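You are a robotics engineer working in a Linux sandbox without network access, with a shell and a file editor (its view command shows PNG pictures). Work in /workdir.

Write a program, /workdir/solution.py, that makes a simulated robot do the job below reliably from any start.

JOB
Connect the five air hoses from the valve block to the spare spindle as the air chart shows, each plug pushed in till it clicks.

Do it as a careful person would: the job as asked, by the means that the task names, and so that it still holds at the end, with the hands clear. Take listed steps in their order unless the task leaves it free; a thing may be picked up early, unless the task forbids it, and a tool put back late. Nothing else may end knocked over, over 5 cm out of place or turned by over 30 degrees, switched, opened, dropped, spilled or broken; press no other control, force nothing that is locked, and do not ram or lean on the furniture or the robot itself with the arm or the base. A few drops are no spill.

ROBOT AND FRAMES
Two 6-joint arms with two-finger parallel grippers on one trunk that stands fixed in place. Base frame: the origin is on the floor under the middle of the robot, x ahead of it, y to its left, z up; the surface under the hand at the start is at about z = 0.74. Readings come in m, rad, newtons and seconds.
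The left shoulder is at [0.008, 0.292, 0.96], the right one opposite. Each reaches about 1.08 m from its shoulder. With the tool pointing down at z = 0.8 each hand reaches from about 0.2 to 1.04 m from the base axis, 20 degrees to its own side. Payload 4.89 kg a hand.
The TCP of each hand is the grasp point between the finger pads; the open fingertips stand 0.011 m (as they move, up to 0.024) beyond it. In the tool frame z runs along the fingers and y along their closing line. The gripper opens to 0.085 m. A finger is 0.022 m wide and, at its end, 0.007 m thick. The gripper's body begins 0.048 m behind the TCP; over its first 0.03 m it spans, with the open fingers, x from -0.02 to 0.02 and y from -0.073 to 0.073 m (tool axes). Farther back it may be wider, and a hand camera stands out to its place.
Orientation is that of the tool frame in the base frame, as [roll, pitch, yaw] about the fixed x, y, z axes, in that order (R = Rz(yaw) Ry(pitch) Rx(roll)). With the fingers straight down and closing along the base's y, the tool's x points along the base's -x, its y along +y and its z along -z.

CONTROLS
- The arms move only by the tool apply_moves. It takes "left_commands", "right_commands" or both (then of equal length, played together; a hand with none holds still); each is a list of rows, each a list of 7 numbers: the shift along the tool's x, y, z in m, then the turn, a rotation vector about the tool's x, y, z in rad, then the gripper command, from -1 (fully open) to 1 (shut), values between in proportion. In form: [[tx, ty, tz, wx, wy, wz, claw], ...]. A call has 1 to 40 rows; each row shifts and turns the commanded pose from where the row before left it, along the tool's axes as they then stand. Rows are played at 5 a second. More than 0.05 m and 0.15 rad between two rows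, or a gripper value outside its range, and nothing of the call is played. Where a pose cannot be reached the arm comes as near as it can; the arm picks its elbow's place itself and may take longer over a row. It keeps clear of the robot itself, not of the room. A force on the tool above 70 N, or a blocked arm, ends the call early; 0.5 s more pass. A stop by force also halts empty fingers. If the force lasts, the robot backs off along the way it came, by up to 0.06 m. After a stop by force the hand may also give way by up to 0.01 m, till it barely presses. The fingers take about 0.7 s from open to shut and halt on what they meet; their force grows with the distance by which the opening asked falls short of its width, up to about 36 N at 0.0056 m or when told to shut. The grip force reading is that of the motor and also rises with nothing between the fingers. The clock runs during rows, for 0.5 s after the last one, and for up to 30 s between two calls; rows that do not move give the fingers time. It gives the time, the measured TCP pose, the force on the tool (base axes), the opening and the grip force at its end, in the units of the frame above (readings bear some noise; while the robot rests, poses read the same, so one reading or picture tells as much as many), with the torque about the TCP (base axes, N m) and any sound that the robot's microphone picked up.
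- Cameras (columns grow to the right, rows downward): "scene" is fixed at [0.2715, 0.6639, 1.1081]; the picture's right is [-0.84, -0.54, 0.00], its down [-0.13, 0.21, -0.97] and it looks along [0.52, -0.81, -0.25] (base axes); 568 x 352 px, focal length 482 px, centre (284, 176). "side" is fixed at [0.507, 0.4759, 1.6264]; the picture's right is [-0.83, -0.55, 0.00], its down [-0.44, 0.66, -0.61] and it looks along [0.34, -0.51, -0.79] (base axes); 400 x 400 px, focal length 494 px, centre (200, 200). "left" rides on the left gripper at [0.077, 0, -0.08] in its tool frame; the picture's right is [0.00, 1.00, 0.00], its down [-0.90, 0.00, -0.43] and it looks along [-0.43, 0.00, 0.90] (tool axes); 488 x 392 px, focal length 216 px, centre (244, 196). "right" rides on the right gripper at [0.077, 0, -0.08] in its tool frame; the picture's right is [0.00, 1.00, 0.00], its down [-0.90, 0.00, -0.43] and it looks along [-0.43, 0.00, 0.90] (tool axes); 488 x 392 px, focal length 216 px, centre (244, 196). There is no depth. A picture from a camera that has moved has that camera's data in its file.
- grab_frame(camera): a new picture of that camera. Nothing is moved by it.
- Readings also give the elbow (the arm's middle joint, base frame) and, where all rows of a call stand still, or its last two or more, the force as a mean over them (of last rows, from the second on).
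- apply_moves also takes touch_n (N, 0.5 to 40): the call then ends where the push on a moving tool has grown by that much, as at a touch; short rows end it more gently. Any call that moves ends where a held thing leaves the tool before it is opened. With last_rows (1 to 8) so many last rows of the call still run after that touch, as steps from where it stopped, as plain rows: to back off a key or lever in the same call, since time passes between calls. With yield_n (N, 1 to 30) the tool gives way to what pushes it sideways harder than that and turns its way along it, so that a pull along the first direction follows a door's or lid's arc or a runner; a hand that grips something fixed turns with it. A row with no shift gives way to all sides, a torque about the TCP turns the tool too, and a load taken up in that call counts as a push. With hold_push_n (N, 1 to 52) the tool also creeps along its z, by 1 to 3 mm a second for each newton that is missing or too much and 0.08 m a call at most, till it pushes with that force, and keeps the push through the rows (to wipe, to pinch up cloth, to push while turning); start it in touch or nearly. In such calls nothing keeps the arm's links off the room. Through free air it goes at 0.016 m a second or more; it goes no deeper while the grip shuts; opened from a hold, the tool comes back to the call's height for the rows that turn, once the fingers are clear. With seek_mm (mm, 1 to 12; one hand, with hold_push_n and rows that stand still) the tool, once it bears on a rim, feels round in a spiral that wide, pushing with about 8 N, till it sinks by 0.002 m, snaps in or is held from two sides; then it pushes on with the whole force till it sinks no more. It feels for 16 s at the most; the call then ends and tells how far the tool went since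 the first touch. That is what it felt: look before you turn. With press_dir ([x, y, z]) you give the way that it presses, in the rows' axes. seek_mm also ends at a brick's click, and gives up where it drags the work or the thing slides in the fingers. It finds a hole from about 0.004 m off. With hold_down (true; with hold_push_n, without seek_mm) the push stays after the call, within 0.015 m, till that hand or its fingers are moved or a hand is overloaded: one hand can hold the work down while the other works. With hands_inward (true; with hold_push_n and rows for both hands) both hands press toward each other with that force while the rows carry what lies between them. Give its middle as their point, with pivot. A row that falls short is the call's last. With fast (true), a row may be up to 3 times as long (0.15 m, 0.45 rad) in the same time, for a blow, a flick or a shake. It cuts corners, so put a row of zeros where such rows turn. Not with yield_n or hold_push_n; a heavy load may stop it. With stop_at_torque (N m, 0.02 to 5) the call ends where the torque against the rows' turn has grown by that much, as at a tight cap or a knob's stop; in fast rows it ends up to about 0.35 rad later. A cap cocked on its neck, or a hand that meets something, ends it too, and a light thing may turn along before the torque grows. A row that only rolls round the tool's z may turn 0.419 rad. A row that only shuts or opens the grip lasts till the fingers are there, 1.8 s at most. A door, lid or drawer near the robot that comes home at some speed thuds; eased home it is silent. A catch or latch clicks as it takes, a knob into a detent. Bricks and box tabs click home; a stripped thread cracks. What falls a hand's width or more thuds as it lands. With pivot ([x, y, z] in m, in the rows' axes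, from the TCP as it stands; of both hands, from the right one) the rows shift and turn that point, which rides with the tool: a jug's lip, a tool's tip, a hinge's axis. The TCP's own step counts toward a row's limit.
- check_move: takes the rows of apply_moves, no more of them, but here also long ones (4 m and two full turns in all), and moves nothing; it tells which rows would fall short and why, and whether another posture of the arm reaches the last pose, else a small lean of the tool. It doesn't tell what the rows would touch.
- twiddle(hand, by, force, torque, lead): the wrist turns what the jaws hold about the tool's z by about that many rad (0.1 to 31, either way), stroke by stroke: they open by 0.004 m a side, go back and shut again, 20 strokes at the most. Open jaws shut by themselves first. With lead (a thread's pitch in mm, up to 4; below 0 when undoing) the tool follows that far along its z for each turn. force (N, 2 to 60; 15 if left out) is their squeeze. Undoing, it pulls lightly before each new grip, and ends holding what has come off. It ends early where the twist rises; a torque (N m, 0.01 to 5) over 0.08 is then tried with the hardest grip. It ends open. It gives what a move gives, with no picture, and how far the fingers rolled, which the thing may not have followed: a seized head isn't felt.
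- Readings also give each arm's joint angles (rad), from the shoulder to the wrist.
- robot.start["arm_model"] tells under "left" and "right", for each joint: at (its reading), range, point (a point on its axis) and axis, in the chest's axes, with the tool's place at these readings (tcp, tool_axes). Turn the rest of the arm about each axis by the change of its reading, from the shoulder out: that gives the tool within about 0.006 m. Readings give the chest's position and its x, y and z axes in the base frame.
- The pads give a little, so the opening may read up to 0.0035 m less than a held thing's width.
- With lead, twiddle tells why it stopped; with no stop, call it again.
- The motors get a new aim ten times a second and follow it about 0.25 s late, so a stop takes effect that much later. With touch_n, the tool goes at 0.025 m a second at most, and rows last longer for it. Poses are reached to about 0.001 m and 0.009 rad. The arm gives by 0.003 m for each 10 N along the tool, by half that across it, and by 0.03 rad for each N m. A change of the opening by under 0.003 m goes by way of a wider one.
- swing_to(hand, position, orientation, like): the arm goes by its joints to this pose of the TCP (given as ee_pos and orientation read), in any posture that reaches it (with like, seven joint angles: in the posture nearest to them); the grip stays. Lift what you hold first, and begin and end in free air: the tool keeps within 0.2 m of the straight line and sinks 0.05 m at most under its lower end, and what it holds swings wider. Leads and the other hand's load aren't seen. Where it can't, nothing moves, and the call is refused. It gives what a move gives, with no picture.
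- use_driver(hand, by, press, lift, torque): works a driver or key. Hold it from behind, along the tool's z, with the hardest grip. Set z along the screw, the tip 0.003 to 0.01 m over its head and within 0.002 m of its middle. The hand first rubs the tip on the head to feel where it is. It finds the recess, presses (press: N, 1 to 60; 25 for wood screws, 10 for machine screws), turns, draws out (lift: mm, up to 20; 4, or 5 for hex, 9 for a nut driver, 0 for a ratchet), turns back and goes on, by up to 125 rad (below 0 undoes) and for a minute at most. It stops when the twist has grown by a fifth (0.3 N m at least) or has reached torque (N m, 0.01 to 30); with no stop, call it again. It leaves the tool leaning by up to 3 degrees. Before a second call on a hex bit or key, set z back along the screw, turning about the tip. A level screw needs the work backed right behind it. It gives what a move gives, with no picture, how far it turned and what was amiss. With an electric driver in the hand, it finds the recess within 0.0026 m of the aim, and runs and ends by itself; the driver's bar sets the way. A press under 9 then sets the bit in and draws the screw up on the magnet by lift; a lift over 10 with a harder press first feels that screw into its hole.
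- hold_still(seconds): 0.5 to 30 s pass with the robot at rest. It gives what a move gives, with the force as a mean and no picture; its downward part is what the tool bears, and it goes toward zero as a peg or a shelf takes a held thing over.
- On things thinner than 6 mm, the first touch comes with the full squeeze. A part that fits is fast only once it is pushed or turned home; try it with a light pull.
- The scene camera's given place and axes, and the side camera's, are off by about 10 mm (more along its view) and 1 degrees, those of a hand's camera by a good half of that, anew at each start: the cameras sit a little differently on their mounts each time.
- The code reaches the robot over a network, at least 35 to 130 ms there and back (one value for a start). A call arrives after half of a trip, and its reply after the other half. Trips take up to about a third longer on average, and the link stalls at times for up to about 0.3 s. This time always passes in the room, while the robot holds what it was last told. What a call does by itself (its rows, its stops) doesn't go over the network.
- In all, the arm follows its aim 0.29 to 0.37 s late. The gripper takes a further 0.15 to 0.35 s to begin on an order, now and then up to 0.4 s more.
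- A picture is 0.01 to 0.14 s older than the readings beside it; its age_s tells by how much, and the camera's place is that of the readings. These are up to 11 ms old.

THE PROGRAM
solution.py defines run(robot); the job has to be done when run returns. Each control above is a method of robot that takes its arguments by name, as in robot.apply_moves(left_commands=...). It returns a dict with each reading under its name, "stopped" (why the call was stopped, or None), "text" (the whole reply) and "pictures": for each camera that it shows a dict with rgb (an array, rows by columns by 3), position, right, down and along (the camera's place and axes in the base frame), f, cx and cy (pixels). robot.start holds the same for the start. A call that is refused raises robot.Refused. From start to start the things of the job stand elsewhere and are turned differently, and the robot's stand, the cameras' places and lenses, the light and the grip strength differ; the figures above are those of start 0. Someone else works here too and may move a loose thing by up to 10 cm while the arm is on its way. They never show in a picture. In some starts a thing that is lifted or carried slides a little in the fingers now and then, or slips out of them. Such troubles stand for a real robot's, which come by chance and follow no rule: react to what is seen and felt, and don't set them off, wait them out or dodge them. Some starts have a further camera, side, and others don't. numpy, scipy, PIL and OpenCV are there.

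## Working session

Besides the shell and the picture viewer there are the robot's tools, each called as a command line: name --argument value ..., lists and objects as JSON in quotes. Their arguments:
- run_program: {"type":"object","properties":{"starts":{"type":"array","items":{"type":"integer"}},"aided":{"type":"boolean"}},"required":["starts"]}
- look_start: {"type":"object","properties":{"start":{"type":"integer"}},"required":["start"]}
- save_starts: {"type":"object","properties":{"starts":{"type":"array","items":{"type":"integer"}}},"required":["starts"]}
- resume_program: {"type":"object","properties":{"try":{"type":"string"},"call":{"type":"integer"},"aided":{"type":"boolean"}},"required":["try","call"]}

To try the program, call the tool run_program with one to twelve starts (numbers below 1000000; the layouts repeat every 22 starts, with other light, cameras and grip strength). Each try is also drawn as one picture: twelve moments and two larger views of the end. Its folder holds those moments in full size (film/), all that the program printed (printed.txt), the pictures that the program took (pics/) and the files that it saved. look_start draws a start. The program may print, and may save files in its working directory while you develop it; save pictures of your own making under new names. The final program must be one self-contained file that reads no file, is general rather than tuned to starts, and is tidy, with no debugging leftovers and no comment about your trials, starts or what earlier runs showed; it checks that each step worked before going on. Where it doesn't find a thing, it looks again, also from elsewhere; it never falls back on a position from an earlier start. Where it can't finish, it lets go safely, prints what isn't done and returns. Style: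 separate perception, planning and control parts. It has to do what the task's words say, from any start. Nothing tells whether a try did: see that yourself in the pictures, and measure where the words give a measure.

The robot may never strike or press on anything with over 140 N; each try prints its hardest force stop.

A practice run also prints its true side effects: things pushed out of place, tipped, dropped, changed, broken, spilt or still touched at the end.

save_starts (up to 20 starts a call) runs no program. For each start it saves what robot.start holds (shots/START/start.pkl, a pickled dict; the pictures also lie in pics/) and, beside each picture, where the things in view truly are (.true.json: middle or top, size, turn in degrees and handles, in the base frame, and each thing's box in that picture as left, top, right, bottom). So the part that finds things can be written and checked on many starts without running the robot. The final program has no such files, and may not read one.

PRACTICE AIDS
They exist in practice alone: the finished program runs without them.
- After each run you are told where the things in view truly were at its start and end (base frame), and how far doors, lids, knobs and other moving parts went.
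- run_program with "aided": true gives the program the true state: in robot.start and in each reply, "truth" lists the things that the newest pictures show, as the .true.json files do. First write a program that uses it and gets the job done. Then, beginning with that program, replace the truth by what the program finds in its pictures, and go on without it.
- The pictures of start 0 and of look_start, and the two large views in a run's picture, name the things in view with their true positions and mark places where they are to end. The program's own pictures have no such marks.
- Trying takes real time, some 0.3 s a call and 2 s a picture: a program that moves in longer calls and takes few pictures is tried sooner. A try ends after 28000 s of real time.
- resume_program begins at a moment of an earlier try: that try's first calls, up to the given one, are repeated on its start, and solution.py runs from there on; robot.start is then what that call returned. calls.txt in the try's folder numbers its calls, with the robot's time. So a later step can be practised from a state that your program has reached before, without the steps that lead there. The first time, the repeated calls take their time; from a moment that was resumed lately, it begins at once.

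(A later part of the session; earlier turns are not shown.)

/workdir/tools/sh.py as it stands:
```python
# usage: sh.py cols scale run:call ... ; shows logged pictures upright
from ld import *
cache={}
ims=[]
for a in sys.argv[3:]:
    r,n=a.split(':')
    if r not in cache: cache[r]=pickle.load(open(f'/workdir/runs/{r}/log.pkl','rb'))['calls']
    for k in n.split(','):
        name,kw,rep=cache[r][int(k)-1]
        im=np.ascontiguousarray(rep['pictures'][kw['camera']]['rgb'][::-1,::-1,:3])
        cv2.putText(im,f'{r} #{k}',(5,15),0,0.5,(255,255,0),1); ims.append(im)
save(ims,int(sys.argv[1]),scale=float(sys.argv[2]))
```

run_program --starts '[3,16,12,20]'

```text
start 3: the program ran to its end; ended at 604 s after 301 calls; force stops 0; side effects: none; picture: runs/014_start3/film.png
truly, at the start (base frame, m): green air hose middle [0.627, 0.015, 0.744]; green hose plug middle [0.623, 0.349, 0.748], turned 2.0 degrees; green hose plug middle [0.629, -0.318, 0.748], turned 180.0 degrees; blue air hose middle [0.685, -0.157, 0.744]; blue hose plug middle [0.699, 0.165, 0.748], turned 149.0 degrees; blue hose plug middle [0.672, -0.478, 0.748], turned 6.0 degrees; orange air hose middle [0.824, -0.184, 0.745]; orange hose plug middle [0.856, 0.146, 0.748], turned 3.0 degrees; orange hose plug middle [0.766, -0.511, 0.748], turned 174.0 degrees; red air hose middle [0.754, -0.023, 0.744]; red hose plug middle [0.732, 0.297, 0.748], turned 5.0 degrees; red hose plug middle [0.751, -0.343, 0.748], turned 171.0 degrees; yellow air hose middle [0.806, -0.095, 0.744]; yellow hose plug middle [0.811, 0.237, 0.748], turned 1.0 degrees; yellow hose plug middle [0.805, -0.428, 0.748], turned 174.0 degrees
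truly, at the end (base frame, m): green air hose middle [0.702, -0.117, 0.763]; green hose plug middle [0.864, 0.031, 0.782], turned -87.0 degrees; green hose plug middle [0.864, -0.255, 0.782], turned -92.0 degrees; blue air hose middle [0.726, -0.002, 0.763]; blue hose plug middle [0.864, 0.193, 0.782], turned -66.0 degrees; blue hose plug middle [0.864, -0.201, 0.782], turned -91.0 degrees; orange air hose middle [0.702, -0.17, 0.758]; orange hose plug middle [0.864, -0.023, 0.782], turned -83.0 degrees; orange hose plug middle [0.864, -0.309, 0.782], turned -93.0 degrees; red air hose middle [0.709, -0.008, 0.758]; red hose plug middle [0.864, 0.139, 0.782], turned -89.0 degrees; red hose plug middle [0.864, -0.147, 0.782], turned -90.0 degrees; yellow air hose middle [0.733, -0.139, 0.757]; yellow hose plug middle [0.864, 0.085, 0.782], turned 85.0 degrees; yellow hose plug middle [0.864, -0.363, 0.782], turned -91.0 degrees
Trying again: the yellow hose does not lie as it seemed to.
END t 603.8 calls 301 cpu 59

start 16: the program ran to its end; ended at 640 s after 333 calls; force stops 0; side effects: none; picture: runs/014_start16/film.png
truly, at the start (base frame, m): green air hose middle [0.705, -0.168, 0.745]; green hose plug middle [0.634, 0.156, 0.748], turned 6.0 degrees; green hose plug middle [0.756, -0.494, 0.748], turned 178.0 degrees; blue air hose middle [0.685, -0.033, 0.744]; blue hose plug middle [0.666, 0.286, 0.748], turned 12.0 degrees; blue hose plug middle [0.676, -0.354, 0.748], turned -178.0 degrees; orange air hose middle [0.864, -0.149, 0.744]; orange hose plug middle [0.861, 0.185, 0.748], turned 1.0 degrees; orange hose plug middle [0.864, -0.482, 0.748], turned 179.0 degrees; red air hose middle [0.781, -0.072, 0.744];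 red hose plug middle [0.78, 0.25, 0.748], turned 180.0 degrees; red hose plug middle [0.785, -0.393, 0.748], turned 1.0 degrees; yellow air hose middle [0.842, -0.025, 0.744]; yellow hose plug middle [0.848, 0.308, 0.748], turned 0.0 degrees; yellow hose plug middle [0.834, -0.359, 0.748], turned 178.0 degrees
truly, at the end (base frame, m): green air hose middle [0.704, -0.1, 0.758]; green hose plug middle [0.864, 0.031, 0.782], turned -86.0 degrees; green hose plug middle [0.864, -0.255, 0.782], turned -89.0 degrees; blue air hose middle [0.729, -0.022, 0.765]; blue hose plug middle [0.864, 0.192, 0.782], turned 74.0 degrees; blue hose plug middle [0.864, -0.2, 0.782], turned -92.0 degrees; orange air hose middle [0.697, -0.117, 0.762]; orange hose plug middle [0.804, 0.056, 0.749], turned -79.0 degrees; orange hose plug middle [0.864, -0.308, 0.782], turned -149.0 degrees; red air hose middle [0.714, -0.025, 0.758]; red hose plug middle [0.864, 0.139, 0.782], turned -79.0 degrees; red hose plug middle [0.864, -0.147, 0.782], turned -89.0 degrees; yellow air hose middle [0.734, -0.137, 0.756]; yellow hose plug middle [0.864, 0.085, 0.782], turned -88.0 degrees; yellow hose plug middle [0.864, -0.363, 0.782], turned -93.0 degrees
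Trying again: the orange hose can't be gripped as it lies.
Trying again: the orange hose can't be gripped as it lies.
Trying again: the orange hose can't be gripped as it lies.
Trying again: the orange hose can't be gripped as it lies.
Trying again: the orange hose can't be gripped as it lies.
Trying again: the orange hose can't be gripped as it lies.
Trying again: the orange hose can't be gripped as it lies.
Trying again: the orange hose can't be gripped as it lies.
Trying again: the orange hose can't be gripped as it lies.
Trying again: the orange hose can't be gripped as it lies.
Trying again: the orange hose can't be gripped as it lies.
Trying again: the orange hose can't be gripped as it lies.
Trying again: the orange hose can't be gripped as it lies.
Trying again: the orange hose does not lie as it seemed to.
Trying again: the orange hose does not lie as it seemed to.
Trying again: the orange hose does not lie as it seemed to.
Trying again: the orange hose does not lie as it seemed to.
Trying again: the orange hose does not lie as it seemed to.
Trying again: the orange hose does not lie as it seemed to.
Trying again: the orange hose does not lie as it seemed to.
Trying again: the orange hose does not lie as it seemed to.
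Trying again: the orange hose does not lie as it seemed to.
Trying again: the orange hose does not lie as it seemed to.
Trying again: the orange hose does not lie as it seemed to.
Trying again: the orange hose does not lie as it seemed to.
Trying again: the orange hose does not lie as it seemed to.
Trying again: the orange hose does not lie as it seemed to.
Trying again: the orange hose does not lie as it seemed to.
Trying again: the orange hose does not lie as it seemed to.
Trying again: the orange hose does not lie as it seemed to.
Trying again: the orange hose does not lie as it seemed to.
Trying again: the orange hose does not lie as it seemed to.
Trying again: the orange hose does not lie as it seemed to.
Trying again: the orange hose does not lie as it seemed to.
Trying again: the orange hose does not lie as it seemed to.
Not done: the orange hose is not connected to the valve.
END t 639.6 calls 333 cpu 129

start 12: the program ran to its end; ended at 399 s after 213 calls; force stops 0; side effects: none; picture: runs/014_start12/film.png
truly, at the start (base frame, m): green air hose middle [0.715, -0.05, 0.744]; green hose plug middle [0.722, 0.283, 0.748], turned 0.0 degrees; green hose plug middle [0.707, -0.384, 0.748], turned 178.0 degrees; blue air hose middle [0.646, -0.103, 0.744]; blue hose plug middle [0.622, 0.217, 0.748], turned 156.0 degrees; blue hose plug middle [0.669, -0.424, 0.748], turned 13.0 degrees; orange air hose middle [0.781, -0.054, 0.745]; orange hose plug middle [0.774, 0.279, 0.748], turned -176.0 degrees; orange hose plug middle [0.802, -0.386, 0.748], turned -1.0 degrees; red air hose middle [0.803, -0.197, 0.746]; red hose plug middle [0.855, 0.12, 0.748], turned 171.0 degrees; red hose plug middle [0.762, -0.515, 0.748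], turned -5.0 degrees; yellow air hose middle [0.791, -0.141, 0.745]; yellow hose plug middle [0.744, 0.184, 0.748], turned 175.0 degrees; yellow hose plug middle [0.864, -0.464, 0.748], turned 7.0 degrees
truly, at the end (base frame, m): green air hose middle [0.717, -0.138, 0.761]; green hose plug middle [0.864, -0.019, 0.782], turned -90.0 degrees; green hose plug middle [0.864, -0.305, 0.782], turned -90.0 degrees; blue air hose middle [0.725, -0.058, 0.762]; blue hose plug middle [0.864, 0.143, 0.782], turned -80.0 degrees; blue hose plug middle [0.864, -0.251, 0.782], turned -86.0 degrees; orange air hose middle [0.735, -0.154, 0.768]; orange hose plug middle [0.864, -0.073, 0.782], turned -93.0 degrees; orange hose plug middle [0.864, -0.359, 0.782], turned -90.0 degrees; red air hose middle [0.74, -0.099, 0.757]; red hose plug middle [0.864, 0.089, 0.782], turned 89.0 degrees; red hose plug middle [0.864, -0.197, 0.782], turned -91.0 degrees; yellow air hose middle [0.737, -0.17, 0.759]; yellow hose plug middle [0.864, 0.035, 0.782], turned -86.0 degrees; yellow hose plug middle [0.864, -0.413, 0.782], turned -93.0 degrees
END t 399.0 calls 213 cpu 42

start 20: the program ran to its end; ended at 885 s after 509 calls; force stops 0; side effects: none; picture: runs/014_start20/film.png
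truly, at the start (base frame, m): green air hose middle [0.701, 0.056, 0.745]; green hose plug middle [0.683, 0.388, 0.748], turned 180.0 degrees; green hose plug middle [0.717, -0.276, 0.748], turned -2.0 degrees; blue air hose middle [0.636, -0.007, 0.744]; blue hose plug middle [0.657, 0.314, 0.748], turned 44.0 degrees; blue hose plug middle [0.616, -0.328, 0.748], turned 14.0 degrees; orange air hose middle [0.697, -0.039, 0.744]; orange hose plug middle [0.74, 0.291, 0.748], turned -3.0 degrees; orange hose plug middle [0.662, -0.369, 0.748], turned -178.0 degrees; red air hose middle [0.813, 0.025, 0.744]; red hose plug middle [0.867, 0.342, 0.748], turned 170.0 degrees; red hose plug middle [0.761, -0.293, 0.748], turned -9.0 degrees; yellow air hose middle [0.874, -0.13, 0.744]; yellow hose plug middle [0.858, 0.203, 0.748], turned 4.0 degrees; yellow hose plug middle [0.888, -0.463, 0.748], turned -178.0 degrees
truly, at the end (base frame, m): green air hose middle [0.702, -0.118, 0.765]; green hose plug middle [0.864, 0.031, 0.782], turned -90.0 degrees; green hose plug middle [0.864, -0.255, 0.782], turned -93.0 degrees; blue air hose middle [0.619, 0.191, 0.663]; blue hose plug middle [0.864, 0.193, 0.782], turned -81.0 degrees; blue hose plug middle [0.536, 0.189, 0.391], turned -177.0 degrees; orange air hose middle [0.703, -0.165, 0.759]; orange hose plug middle [0.864, -0.023, 0.782], turned -89.0 degrees; orange hose plug middle [0.864, -0.309, 0.782], turned -91.0 degrees; red air hose middle [0.711, -0.013, 0.759]; red hose plug middle [0.864, 0.139, 0.782], turned 90.0 degrees; red hose plug middle [0.864, -0.148, 0.782], turned -83.0 degrees; yellow air hose middle [0.733, -0.14, 0.757]; yellow hose plug middle [0.864, 0.085, 0.782], turned -73.0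 degrees; yellow hose plug middle [0.864, -0.363, 0.782], turned -140.0 degrees
rying again: the yellow hose can't be gripped as it lies.
Trying again: the yellow hose can't be gripped as it lies.
Trying again: the yellow hose can't be gripped as it lies.
Trying again: the yellow hose can't be gripped as it lies.
Trying again: the yellow hose can't be gripped as it lies.
Trying again: the yellow hose can't be gripped as it lies.
Trying again: the blue hose can't be gripped as it lies.
Trying again: the blue hose can't be gripped as it lies.
Trying again: the blue hose can't be gripped as it lies.
Trying again: the blue hose can't be gripped as it lies.
Trying again: the blue hose does not lie as it seemed to.
Trying again: the blue hose does not lie as it seemed to.
Trying again: the blue hose's loose end was not seen.
Trying again: the blue hose does not lie as it seemed to.
Trying again: the blue hose does not lie as it seemed to.
Trying again: the blue hose does not lie as it seemed to.
Trying again: the blue hose does not lie as it seemed to.
Trying again: the blue hose's loose end was not seen.
Trying again: the blue hose's loose end was not seen.
Trying again: the blue hose does not lie as it seemed to.
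Trying again: the blue hose does not lie as it seemed to.
Trying again: the blue hose does not lie as it seemed to.
Trying again: the blue hose does not lie as it seemed to.
Trying again: the blue hose does not lie as it seemed to.
Trying again: the blue hose does not lie as it seemed to.
Trying again: the blue hose's loose end was not seen.
Trying again: the blue hose's loose end was not seen.
Trying again: the blue hose's loose end was not seen.
Trying again: the blue hose does not lie as it seemed to.
Trying again: the blue hose does not lie as it seemed to.
Trying again: the blue hose does not lie as it seemed to.
Trying again: the blue hose does not lie as it seemed to.
Trying again: the blue hose does not lie as it seemed to.
Trying again: the blue hose does not lie as it seemed to.
Trying again: the blue hose does not lie as it seemed to.
Trying again: the blue hose does not lie as it seemed to.
Trying again: the blue hose does not lie as it seemed to.
Trying again: the blue hose does not lie as it seemed to.
Trying again: the blue hose does not lie as it seemed to.
Trying again: the blue hose does not lie as it seemed to.
Trying again: the blue hose does not lie as it seemed to.
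Trying again: the blue hose does not lie as it seemed to.
Not done: the blue hose is not connected to the spindle.
END t 885.1 calls 509 cpu 166
```

View /workdir/runs/014_start20/film.png

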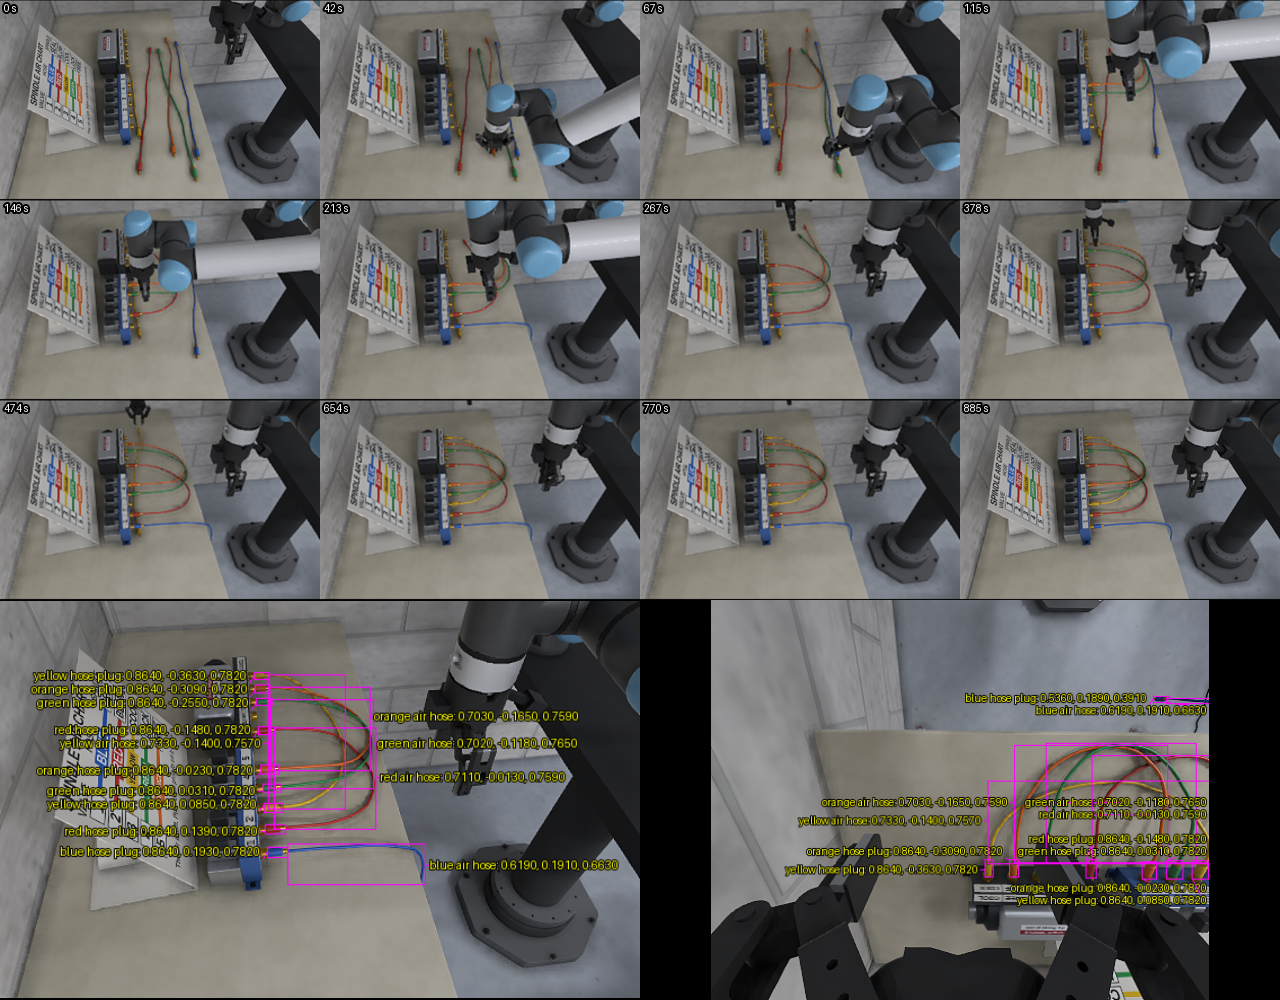

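```bash
cd /workdir && cat > tools/b.sh <<'E'
# brief log: b.sh run [n]
awk '/^     #/{match($0,/#[0-9]+/); n=substr($0,RSTART,RLENGTH); next} /^  depth|^  HELD|^  short|^calib/{next} /^PLUG/{printf "\n%s %s",n,substr($0,6); next} /^  cand/{split($0,a,"), "); printf " |%s",substr(a[1],9); next} /^  close/{printf " c%s",$2; next} {gsub(/np.float64/,""); gsub(/opening [0-9.]*/,""); gsub(/  +/," "); printf " ;%s",substr($0,1,110)}' runs/$1/debug.txt | cut -c1-260 | head -${2:-200}
E
sh tools/b.sh 014_start20 32; echo; sh tools/b.sh 014_start3
```

```text
#21 valve orange 0 |(0.86, [0.739, 0.289], 1.5 c0.87 ; grasp left [0.7387 0.2857 0.7647] [ 0. 0. -1.] heading 1.5 pitch 0 cost -0.012 fit True
#38 valve green 0 |(0.81, [0.664, 0.38], 1.64 c0.84 ; grasp left [0.6649 0.3742 0.7647] [ 0. 0. -1.] heading 1.64 pitch 0 cost -0.012 fit True
#54 valve yellow 0 |(0.84, [0.858, 0.201], 1.64 ;Trying again: the yellow hose can't be gripped as it lies.
#56 valve yellow 1 |(0.82, [0.858, 0.201], 1.64 ;Trying again: the yellow hose can't be gripped as it lies.
#58 valve yellow 2 |(0.82, [0.857, 0.201], 1.64 ;Trying again: the yellow hose can't be gripped as it lies.
#60 valve yellow 3 |(0.82, [0.858, 0.201], 1.61 ;Trying again: the yellow hose can't be gripped as it lies.
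#62 valve red 0 |(0.82, [0.867, 0.342], 1.41 c0.85 ; grasp left [0.8664 0.3376 0.7647] [ 0. 0. -1.] heading 1.41 pitch 0 cost -0.012 fit True
#78 valve yellow 4 |(0.86, [0.858, 0.201], 1.61 ;Trying again: the yellow hose can't be gripped as it lies.
#80 valve yellow 5 |(0.86, [0.858, 0.2], 1.64 ;Trying again: the yellow hose can't be gripped as it lies.
#82 valve yellow 6 |(0.86, [0.858, 0.201], 1.61 ;Trying again: the yellow hose can't be gripped as it lies.
#84 valve yellow 7 |(0.85, [0.858, 0.201], 1.61 ;Trying again: the yellow hose can't be gripped as it lies.
#86 valve blue 0 |(0.83, [0.656, 0.307], 1.41 c0.83 ; grasp left [0.6559 0.3036 0.7647] [ 0. 0. -1.] heading 1.41 pitch 0 cost -0.012 fit True
#102 valve yellow 8 |(0.67, [0.858, 0.203], 1.61 ;Trying again: the yellow hose can't be gripped as it lies.
#104 valve yellow 9 |(0.69, [0.858, 0.202], 1.61 ;Trying again: the yellow hose can't be gripped as it lies.
#106 valve yellow 10 |(0.66, [0.858, 0.203], 1.61 ;Trying again: the yellow hose can't be gripped as it lies.
#108 valve yellow 11 |(0.67, [0.858, 0.203], 1.61 ;Trying again: the yellow hose can't be gripped as it lies.
#110 spindle red 0 |(0.85, [0.782, -0.36], -1.24 c0.86 ; grasp right [ 0.7807 -0.3572 0.764 ] [ 0. 0. -1.] heading -1.24 pitch 0 cost -0.012 fit True
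#127 spindle blue 0 |] |] |] ;Trying again: the blue hose can't be gripped as it lies.
#133 spindle blue 1 |] |] |] ;Trying again: the blue hose can't be gripped as it lies.
#139 spindle blue 2 |] |] |] ;Trying again: the blue hose can't be gripped as it lies.
#145 spindle blue 3 |] |] |] ;Trying again: the blue hose can't be gripped as it lies.
#151 spindle green 0 |(0.8, [0.692, -0.407], -1.12)] c0.83 ; grasp right [ 0.6901 -0.4039 0.764 ] [ 0. 0. -1.] heading -1.12 pitch 0 cost -0.012 fit True
#167 spindle blue 4 |] |] |] ;Trying again: the blue hose does not lie as it seemed to.
#175 spindle blue 5 |] |] |] ;Trying again: the blue hose does not lie as it seemed to.
#183 spindle blue 6 |] |] |] ;Trying again: the blue hose's loose end was not seen.
#189 spindle blue 7 |] |] |] ;Trying again: the blue hose does not lie as it seemed to.
#197 spindle orange 0 |(0.87, [0.649, -0.489], -1.41 c0.89 ; grasp right [ 0.6494 -0.4856 0.764 ] [ 0. 0. -1.] heading -1.41 pitch 0 cost -0.012 fit True
#213 spindle blue 8 |] |] |] ;Trying again: the blue hose does not lie as it seemed to.
#221 spindle blue 9 |] |] |] ;Trying again: the blue hose does not lie as it seemed to.
#229 spindle blue 10 |] |] |] ;Trying again: the blue hose does not lie as it seemed to.
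#237 spindle blue 11 |] |] |] ;Trying again: the blue hose's loose end was not seen.


#21 valve orange 0 |(0.82, [0.856, 0.143], 1.61 c0.85 ; grasp left [0.8479 0.1443 0.7705] [ 0.35 -0.14 -0.93] heading 1.55 pitch -0.15 cost 0.178 fit False ; resting [0.7777 0.3051 0.7705] 1.55
#34 valve orange 1 |(0.84, [0.789, 0.306], 1.61 c0.87 ; grasp left [0.7886 0.3024 0.764 ] [ 0. 0. -1.] heading 1.61 pitch 0 cost -0.012 fit True
#50 valve green 0 |(0.78, [0.622, 0.348], 1.57)] c0.8 ; grasp left [0.6225 0.3444 0.764 ] [ 0. 0. -1.] heading 1.57 pitch 0 cost -0.012 fit True
#66 valve yellow 0 |(0.78, [0.813, 0.235], 1.57 c0.83 ; grasp left [0.813 0.2319 0.764 ] [ 0. 0. -1.] heading 1.57 pitch 0 cost -0.012 fit True
#82 valve red 0 |(0.82, [0.729, 0.296], 1.64 c0.84 ; grasp left [0.7297 0.2929 0.764 ] [ 0. 0. -1.] heading 1.64 pitch 0 cost -0.012 fit True
#98 valve blue 0 |(0.78, [0.698, 0.161], 1.47 c0.81 ; grasp left [0.6977 0.1603 0.764 ] [ 0. 0. -1.] heading 1.48 pitch 0 cost -0.012 fit True
#114 spindle red 0 |(0.84, [0.729, -0.338], -1.73 c0.86 ; grasp right [ 0.7285 -0.3362 0.7645] [ 0. 0. -1.] heading -1.73 pitch 0 cost 0.213 fit False ; resting [ 0.8058 -0.2515 0.7645] -1.73
#127 spindle red 1 |(0.85, [0.813, -0.268], -1.05 c0.82 ; grasp right [ 0.8112 -0.2668 0.7645] [ 0. 0. -1.] heading -1.05 pitch 0 cost 0.185 fit False ; resting [ 0.7734 -0.2919 0.7645] -1.05
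#139 spindle red 2 |(0.83, [0.771, -0.296], -1.05)] c0.84 ; grasp right [ 0.7692 -0.2948 0.7645] [ 0. 0. -1.] heading -1.05 pitch 0 cost 0.187 fit False ; resting [ 0.8035 -0.252 0.7645] -1.05
#151 spindle red 3 |(0.85, [0.801, -0.255], -0.94 c0.85 ; grasp right [ 0.7993 -0.2534 0.7645] [ 0. 0. -1.] heading -0.94 pitch 0 cost 0.184 fit False ; resting [ 0.7631 -0.282 0.7645] -0.94
#163 spindle blue 0 |(0.82, [0.676, -0.325], -1.47 c0.84 ; grasp right [ 0.6758 -0.3234 0.7645] [ 0. 0. -1.] heading -1.47 pitch 0 cost -0.012 fit True
#179 spindle red 4 |(0.86, [0.764, -0.285], -0.89 c0.87 ; grasp right [ 0.7615 -0.2839 0.7645] [ 0. 0. -1.] heading -0.89 pitch 0 cost -0.012 fit True
#195 spindle green 0 |(0.85, [0.642, -0.402], -1.2 c0.86 ; grasp right [ 0.6405 -0.3989 0.7645] [ 0. 0. -1.] heading -1.2 pitch 0 cost -0.012 fit True
#211 spindle orange 0 |(0.85, [0.867, -0.434], -0.72 ; grasp right [ 0.8204 -0.3954 0.7645] [ 0. 0. -1.] heading -0.64 pitch 0 cost 0.128 fit False ; resting [ 0.7579 -0.3966 0.7645] -0.64
#223 spindle orange 1 |(0.86, [0.806, -0.435], -0.63 c0.9 ; grasp right [ 0.8033 -0.4322 0.7645] [ 0. 0. -1.] heading -0.63 pitch 0 cost -0.012 fit True
#239 spindle yellow 0 |(0.8, [0.871, -0.362], -1.05 ; grasp right [ 0.7599 -0.2124 0.7645] [ 0. 0. -1.] heading -0.89 pitch 0 cost 0.212 fit False ; resting [ 0.6934 -0.2158 0.7645] -0.89
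#251 spindle yellow 1 |(0.85, [0.841, -0.338], -0.56 ;Trying again: the yellow hose does not lie as it seemed to.
#255 spindle yellow 2 |(0.85, [0.841, -0.338], -0.56 ; grasp right [ 0.6797 -0.1909 0.7645] [ 0. 0. -1.] heading -1.08 pitch 0 cost 0.236 fit False ; resting [ 0.6434 -0.2082 0.7645] -1.08
#267 spindle yellow 3 |(0.85, [0.819, -0.342], -0.45 c0.9 ; grasp right [ 0.815 -0.3472 0.7697] [-0.03 0.28 -0.96] heading -0.42 pitch -0.15 cost 0.151 fit False ; resting [ 0.8024 -0.3696 0.7697] -0.42
#279 spindle yellow 4 |(0.85, [0.808, -0.366], -0.56 c0.89 ; grasp right [ 0.8039 -0.3643 0.7645] [ 0. 0. -1.] heading -0.56 pitch 0 cost -0.006 fit True ; gaps {'red': (-1.1), 'orange': (0.4), 'yellow': (-0.1), 'green': (-1.1), 'blue': (-0.1)} ; gaps {'red': 
```

```bash
cd /workdir && grep -n "grab_frame" runs/014_start20/debug.txt | sed -n 12,40p | awk '{printf "%s ",$2}'; python3 tools/sh.py 3 1.1 014_start20:24,40,56,64,80,88,90,97,104
```

```text
#18 #21 #24 #26 #33 #40 #42 #49 #56 #58 #60 #62 #64 #66 #73 #80 #82 #84 #86 #88 #90 #97 #104 #106 #108 #110 #113 #115 #122 
```

View /workdir/v/a.png

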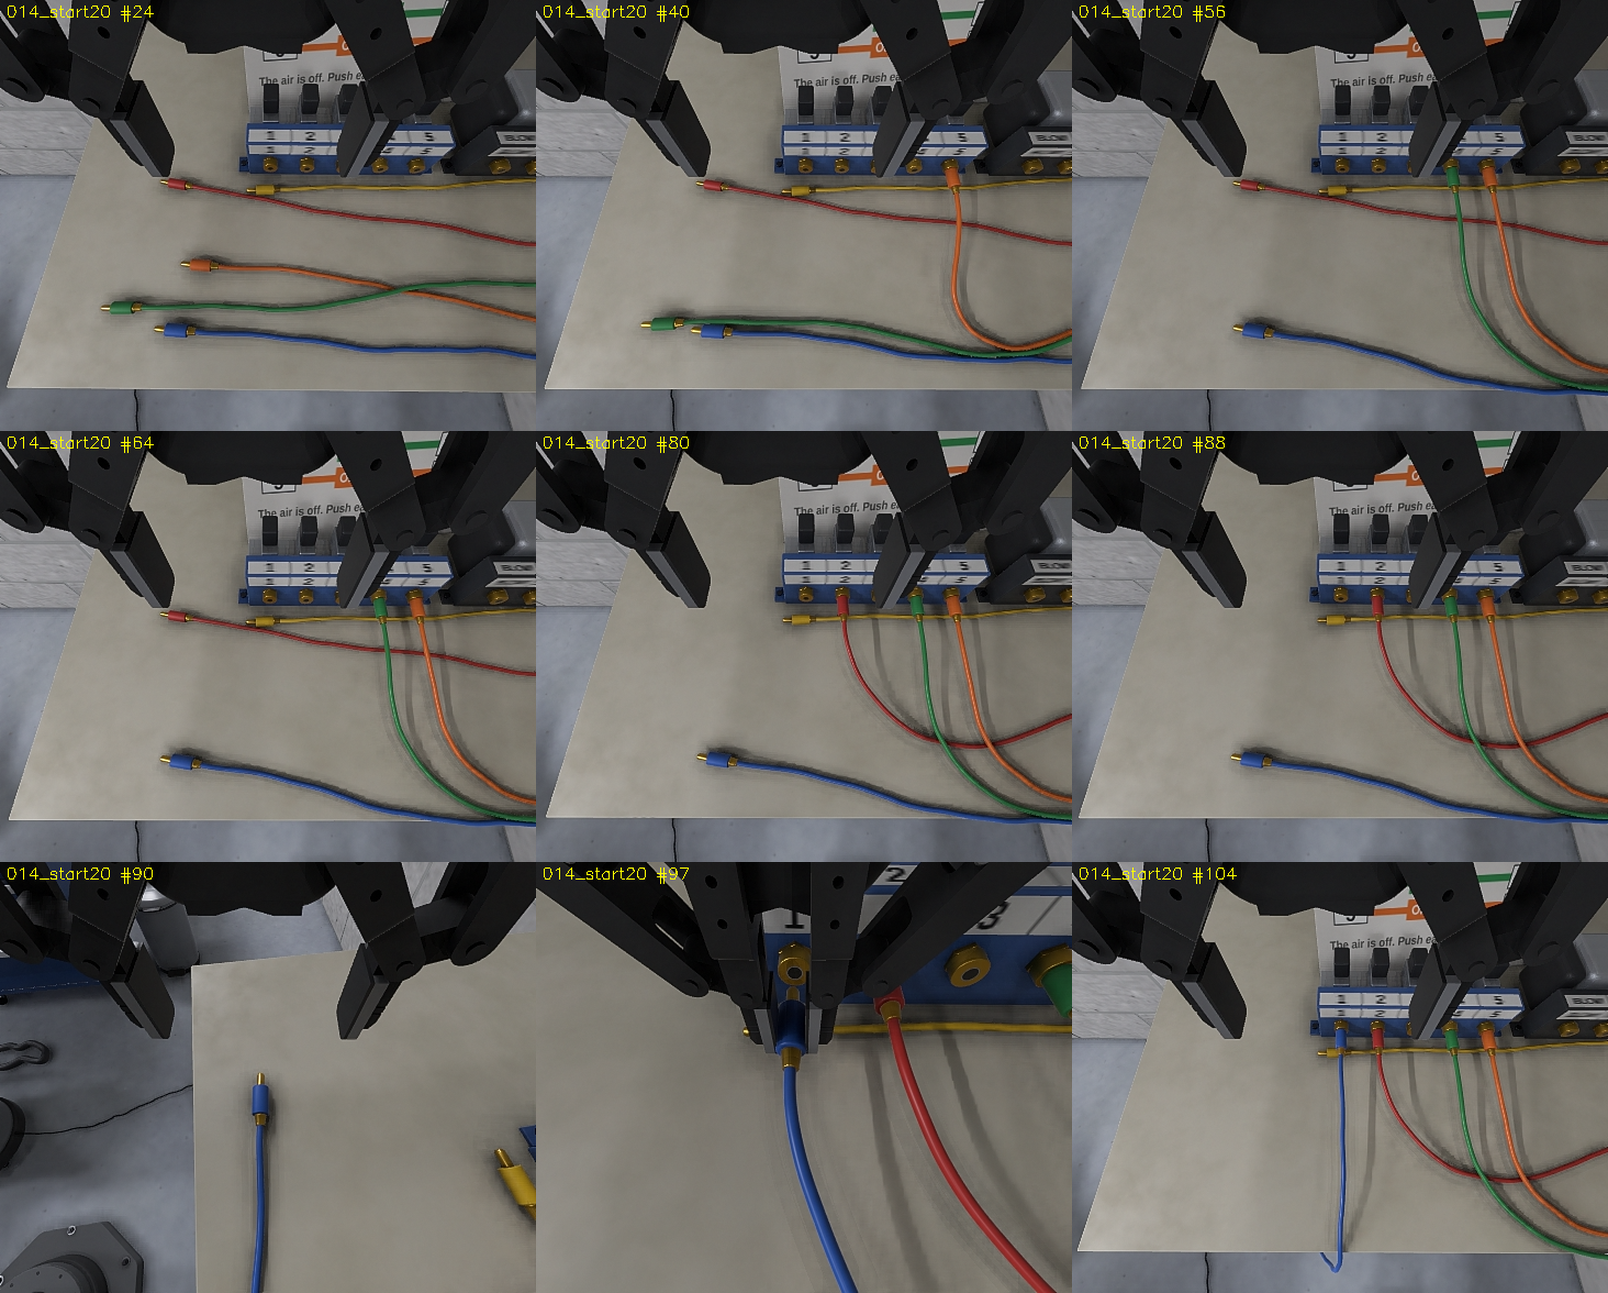

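```bash
cd /workdir && python3 tools/sh.py 4 0.82 014_start3:117,119,129,131,141,143,153,155,241,243,253,255
```

```text
(no output)
```

View /workdir/v/a.png

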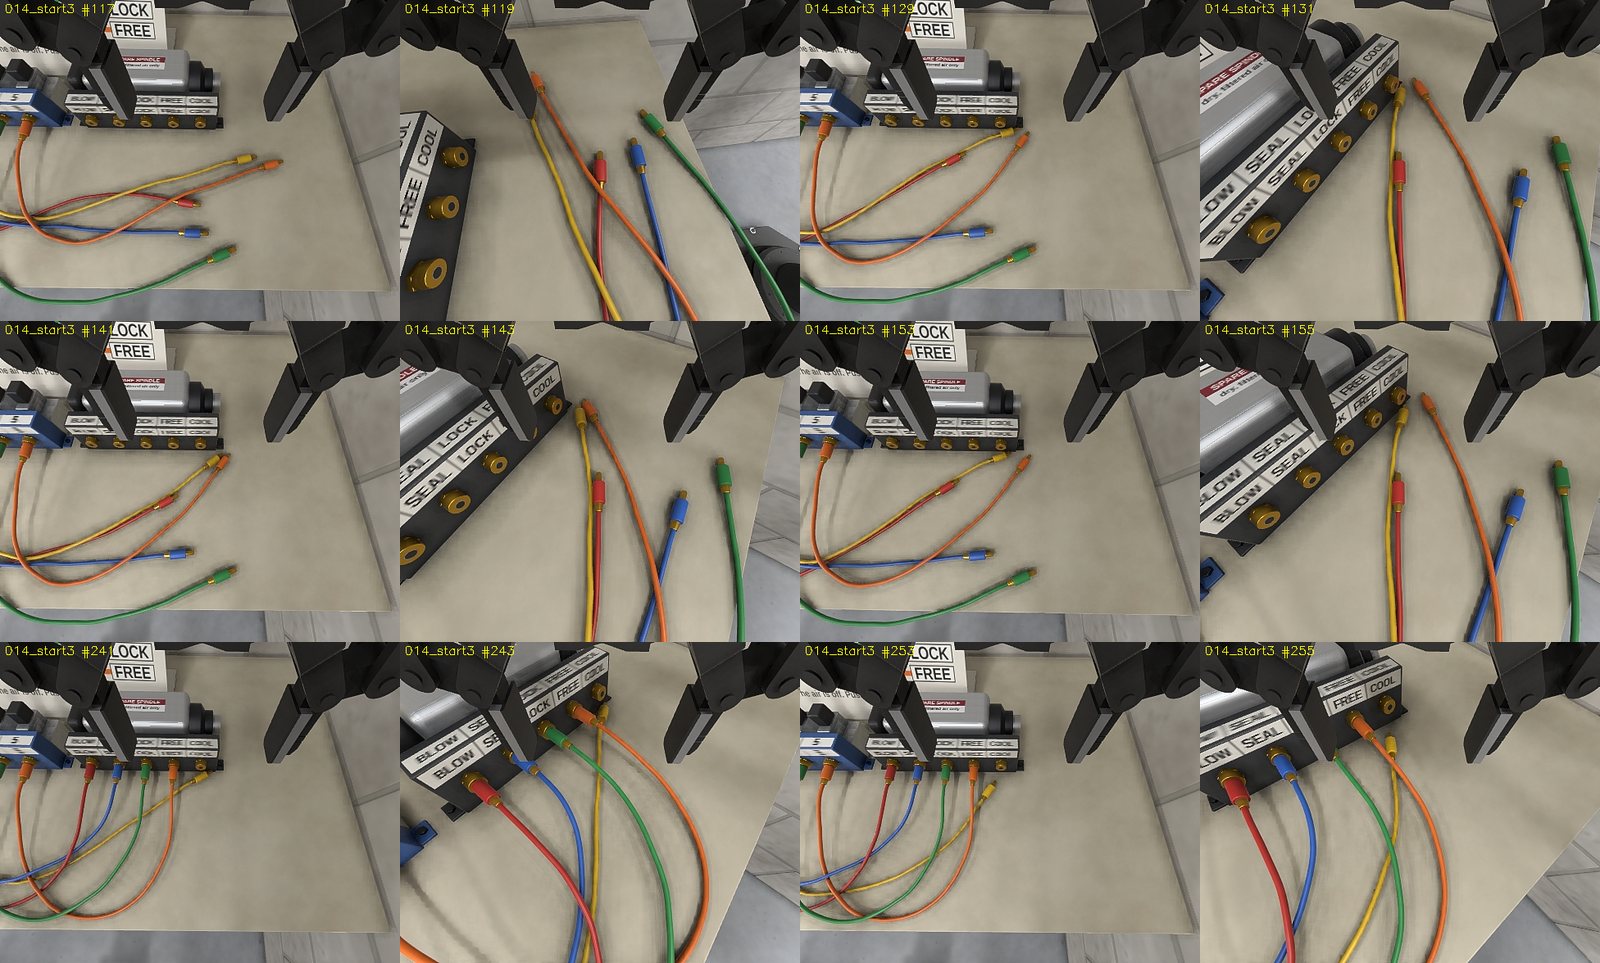

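```bash
cd /workdir && for r in runs/011_* runs/014_*; do awk -v r=$r '/^  grasp/{g=$0; want=($0~/False/); n=0} want&&/^  short/{s=$2; n=1; next} want&&n>0&&/^     #/{n++; if(n==3){match($0,/w [0-9.]+/); w=substr($0,RSTART,RLENGTH)} if(n==4){match($0,/w [0-9.]+/); sub(/.*heading/,"",g); gsub(/0000+2/,"",g); print r,g,"short",s,w,substr($0,RSTART,RLENGTH); want=0}}' $r/debug.txt; done; cat runs/011_*/debug.txt runs/014_*/debug.txt | grep -c "^  HELD";  cat runs/011_*/debug.txt runs/014_*/debug.txt | grep -c "seek_mm"; cat runs/014_*/debug.txt | grep "gaps" | sed 's/np.float64//g'
```

```text
runs/011_start19  1.6 pitch 0 opening 0.018 cost 0.116 fit False short 0.0003 w 0.0051 w 0.0051
runs/011_start19  1.47 pitch -0.15 opening 0.022 cost 0.26 fit False short -0.0007 w 0.016 w 0.016
runs/011_start3  0.98 pitch 0 opening 0.018 cost 0.26 fit False short 0.0006 w 0.0053 w 0.0053
runs/011_start5  -1.47 pitch 0 opening 0.028 cost 0.212 fit False short 0.0045 w 0.0169 w 0.0155
runs/011_start5  -0.86 pitch 0 opening 0.018 cost 0.128 fit False short -0.0001 w 0.0052 w 0.0052
runs/011_start7  -1.13 pitch 0 opening 0.028 cost 0.211 fit False short 0.0058 w 0.0166 w 0.016
runs/011_start7  2.36 pitch 0.15 opening 0.028 cost 0.099 fit False short -0.0003 w 0.0161 w 0.0161
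runs/014_start12  1.45 pitch 0.15 opening 0.022 cost 0.151 fit False short -0.0009 w 0.0162 w 0.0162
runs/014_start12  -0.91 pitch 0 opening 0.012 cost 0.169 fit False short -0.0003 w 0.0049 w 0.0049
runs/014_start16  -1.26 pitch 0 opening 0.012 cost 0.158 fit False short 0.0007 w 0.0052 w 0.0052
runs/014_start16  1.14 pitch 0 opening 0.018 cost 0.224 fit False short 0.0001 w 0.0056 w 0.0056
runs/014_start20  1.61 pitch 0.15 opening 0.028 cost 0.099 fit False short -0.0003 w 0.0159 w 0.0159
runs/014_start20  1.17 pitch 0 opening 0.018 cost 0.272 fit False short -0.0005 w 0.0054 w 0.0054
runs/014_start3  1.55 pitch -0.15 opening 0.022 cost 0.178 fit False short -0.001 w 0.0155 w 0.0155
runs/014_start3  -1.73 pitch 0 opening 0.028 cost 0.213 fit False short 0.005 w 0.0155 w 0.0155
runs/014_start3  -1.05 pitch 0 opening 0.028 cost 0.185 fit False short -0.0009 w 0.0173 w 0.0177
runs/014_start3  -1.05 pitch 0 opening 0.028 cost 0.187 fit False short -0.001 w 0.0172 w 0.0172
runs/014_start3  -0.94 pitch 0 opening 0.028 cost 0.184 fit False short 0.0019 w 0.0155 w 0.0155
runs/014_start3  -0.64 pitch 0 opening 0.018 cost 0.128 fit False short -0.0001 w 0.0049 w 0.0049
runs/014_start3  -0.89 pitch 0 opening 0.018 cost 0.212 fit False short -0.0003 w 0.0055 w 0.0055
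runs/014_start3  -1.08 pitch 0 opening 0.018 cost 0.236 fit False short -0.0003 w 0.0056 w 0.0056
runs/014_start3  -0.42 pitch -0.15 opening 0.022 cost 0.151 fit False short -0.0014 w 0.0155 w 0.0155
77
21
  gaps {'red': (-0.1), 'orange': (1.4), 'yellow': (0.9), 'green': (-0.1), 'blue': (-0.1)}
  gaps {'red': (-0.6), 'orange': (0.4), 'yellow': (-0.6), 'green': (-1.1), 'blue': (-1.1)}
  gaps {'red': (0.4), 'orange': (0.9), 'yellow': (0.4), 'green': (0.4), 'blue': (0.4)}
  gaps {'red': (-0.1), 'orange': None, 'yellow': (-0.1), 'green': (-1.1), 'blue': (-0.6)}
  gaps {'red': (-1.6), 'orange': None, 'yellow': (-0.6), 'green': (-1.1), 'blue': (-1.6)}
  gaps {'red': (0.4), 'orange': (1.4), 'yellow': (0.9), 'green': (0.4), 'blue': (0.4)}
  gaps {'red': (-0.6), 'orange': None, 'yellow': (-0.1), 'green': (-1.1), 'blue': (-1.6)}
  gaps {'red': (-1.0), 'orange': None, 'yellow': (-0.5), 'green': (-1.1), 'blue': (-1.6)}
  gaps {'red': (0.8), 'orange': (1.3), 'yellow': (0.8), 'green': (-0.2), 'blue': (0.8)}
  gaps {'red': (-0.5), 'orange': None, 'yellow': (-0.0), 'green': (-1.0), 'blue': (-1.0)}
  gaps {'red': (-1.1), 'orange': None, 'yellow': (-0.6), 'green': (-1.1), 'blue': (-1.6)}
  gaps {'red': (-0.1), 'orange': (0.9), 'yellow': (0.4), 'green': (-0.6), 'blue': None}
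  gaps {'red': (-0.1), 'orange': (0.4), 'yellow': (-0.1), 'green': (-0.6), 'blue': None}
  gaps {'red': (-1.6), 'orange': (-0.1), 'yellow': None, 'green': (-1.6), 'blue': (-2.1)}
  gaps {'red': (-1.6), 'orange': (-0.1), 'yellow': None, 'green': (-1.6), 'blue': (-2.1)}
  gaps {'red': (0.4), 'orange': (0.9), 'yellow': (0.9), 'green': (-0.1), 'blue': None}
  gaps {'red': (-0.1), 'orange': (0.9), 'yellow': (-0.1), 'green': (-0.1), 'blue': None}
  gaps {'red': (-1.6), 'orange': (-0.1), 'yellow': (-0.6), 'green': (-1.6), 'blue': (-1.6)}
  gaps {'red': (0.4), 'orange': (1.4), 'yellow': (0.9), 'green': (-0.6), 'blue': None}
  gaps {'red': (-0.1), 'orange': (1.4), 'yellow': (0.4), 'green': (-0.6), 'blue': None}
  gaps {'red': (-2.1), 'orange': (-0.1), 'yellow': (-1.1), 'green': (-2.1), 'blue': (-1.6)}
  gaps {'red': (-1.1), 'orange': (0.4), 'yellow': (-0.1), 'green': (-1.1), 'blue': (-0.1)}
  gaps {'red': (-0.6), 'orange': (1.4), 'yellow': (-0.1), 'green': (-1.1), 'blue': (-1.6)}
```

```bash
cd /workdir && cat > tools/ins.sh <<'E'
for r in "$@"; do echo "== $r"; awk '/^PLUG/{p=substr($2,1,1) " " substr($3,1,3)} /^  short/{s=$2} /^  HELD/{h=$(NF-1) " p" $NF; f=1; k=""} /seek_mm/{match($0,/touch: \[[^]]*\]/); printf "   SEEK %s s=%s held=%s first=%s %s\n",p,s,h,d,substr($0,RSTART+7,RLENGTH-7)} /pivot/{print "   ROCK"} /^  depth/&&f{d=$0; sub(/.*\[/,"[",d); gsub(/  +/," ",d); f=0; all=all " " sprintf("%.0f",$2*1000)} END{print "   depths" all}' $r/debug.txt; done
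E
sh tools/ins.sh runs/011_start* runs/014_*
```

```text
== runs/011_start19
   SEEK v blu s=-0.0 held=-0.6 p0.0 first=[ 0.0042 -0.0001 0.0001] [0.0076, 0.0, 0.0011]
   SEEK v red s=-0.0002 held=-1.5 p0.0 first=[ 0.0017 -0.0009 0.0009] [0.0162, 0.0005, -0.0012]
   depths 9 11 11 4 2 11 11 11 10 9
== runs/011_start3
   SEEK v gre s=0.0 held=-0.9 p0.0 first=[ 0.0043 0.0001 -0.0007] [0.0106, -0.0003, 0.0011]
   SEEK v yel s=0.0 held=0.5 p0.0 first=[ 0.0026 -0.0002 0.0002] [0.0108, -0.0003, 0.0008]
   depths 4 3 7 12 13 12 12 10 11
== runs/011_start5
   SEEK v blu s=-0.0004 held=-1.1 p0.0 first=[ 0.0076 0.0001 -0.004 ] [0.0008, 0.0004, 0.002]
   ROCK
   SEEK v ora s=-0.0008 held=0.4 p0.0 first=[ 0.0106 0.0003 -0.0005] [0.0045, 0.0004, 0.0003]
   ROCK
   depths 10 9 7 11 8 12 8 11 10 11
== runs/011_start7
   SEEK v blu s=-0.0006 held=-0.3 p0.0 first=[ 0.0037 -0.0001 -0.0001] [0.0108, 0.0, 0.0005]
   SEEK s blu s=-0.0001 held=-0.7 p0.0 first=[0.0036 0. 0.0004] [0.0107, 0.0002, 0.0006]
   SEEK s ora s=0.0001 held=0.3 p0.0 first=[ 0.0018 -0.0005 -0.0009] [0.0093, 0.0007, 0.0027]
   ROCK
   depths 11 11 11 12 4 11 4 11 2 10
== runs/014_start12
   SEEK v ora s=-0.0005 held=-0.1 p0.0 first=[ 0.0059 -0.0001 -0.0001] [0.0076, 0.0004, 0.0007]
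   SEEK s blu s=-0.0004 held=-0.2 p0.0 first=[ 0.0034 0.0001 -0.0003] [0.0107, 0.0, 0.0007]
   depths 6 12 11 12 12 11 3 11 10 9
== runs/014_start16
   SEEK v red s=-0.0005 held=-0.6 p0.0 first=[ 0.0042 -0.0001 -0.0021] [0.011, 0.0001, 0.0005]
   SEEK v blu s=-0.0006 held=-0.6 p0.0 first=[ 0.0047 -0. -0.0001] [0.0108, -0.0001, 0.0004]
   SEEK s blu s=0.0003 held=0.9 p0.0 first=[ 0.005 0.0003 -0.0013] [0.0094, -0.0002, 0.0038]
   SEEK s gre s=0.0003 held=-0.6 p0.0 first=[0.0036 0.0002 0.0001] [0.0116, 0.0002, 0.001]
   SEEK s ora s=-0.0 held=-0.6 p0.0 first=[ 0.0034 0.0003 -0. ] [0.0118, 0.0001, 0.0007]
   depths 11 10 4 5 10 5 4 3 10
== runs/014_start20
   SEEK v gre s=-0.0011 held=-0.4 p0.0 first=[0.0022 0.0001 0.0001] [0.0159, -0.0002, -0.001]
   SEEK v red s=-0.001 held=-1.4 p0.0 first=[ 0.0047 -0.0004 -0.0003] [0.011, -0.0001, 0.0006]
   SEEK s gre s=-0.0003 held=0.5 p0.0 first=[0.003 0.0003 0.0006] [0.0104, -0.0002, 0.0006]
   depths 11 2 5 12 7 3 10 10 11
== runs/014_start3
   SEEK v yel s=-0.0004 held=0.1 p0.0 first=[ 0.0026 -0. -0. ] [0.0106, 0.0, 0.0007]
   SEEK s gre s=-0.0006 held=-0.5 p0.0 first=[ 0.0014 -0.0009 0.0003] [0.016, 0.0009, -0.0009]
   depths 10 11 3 11 9 12 12 1 10 11
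```

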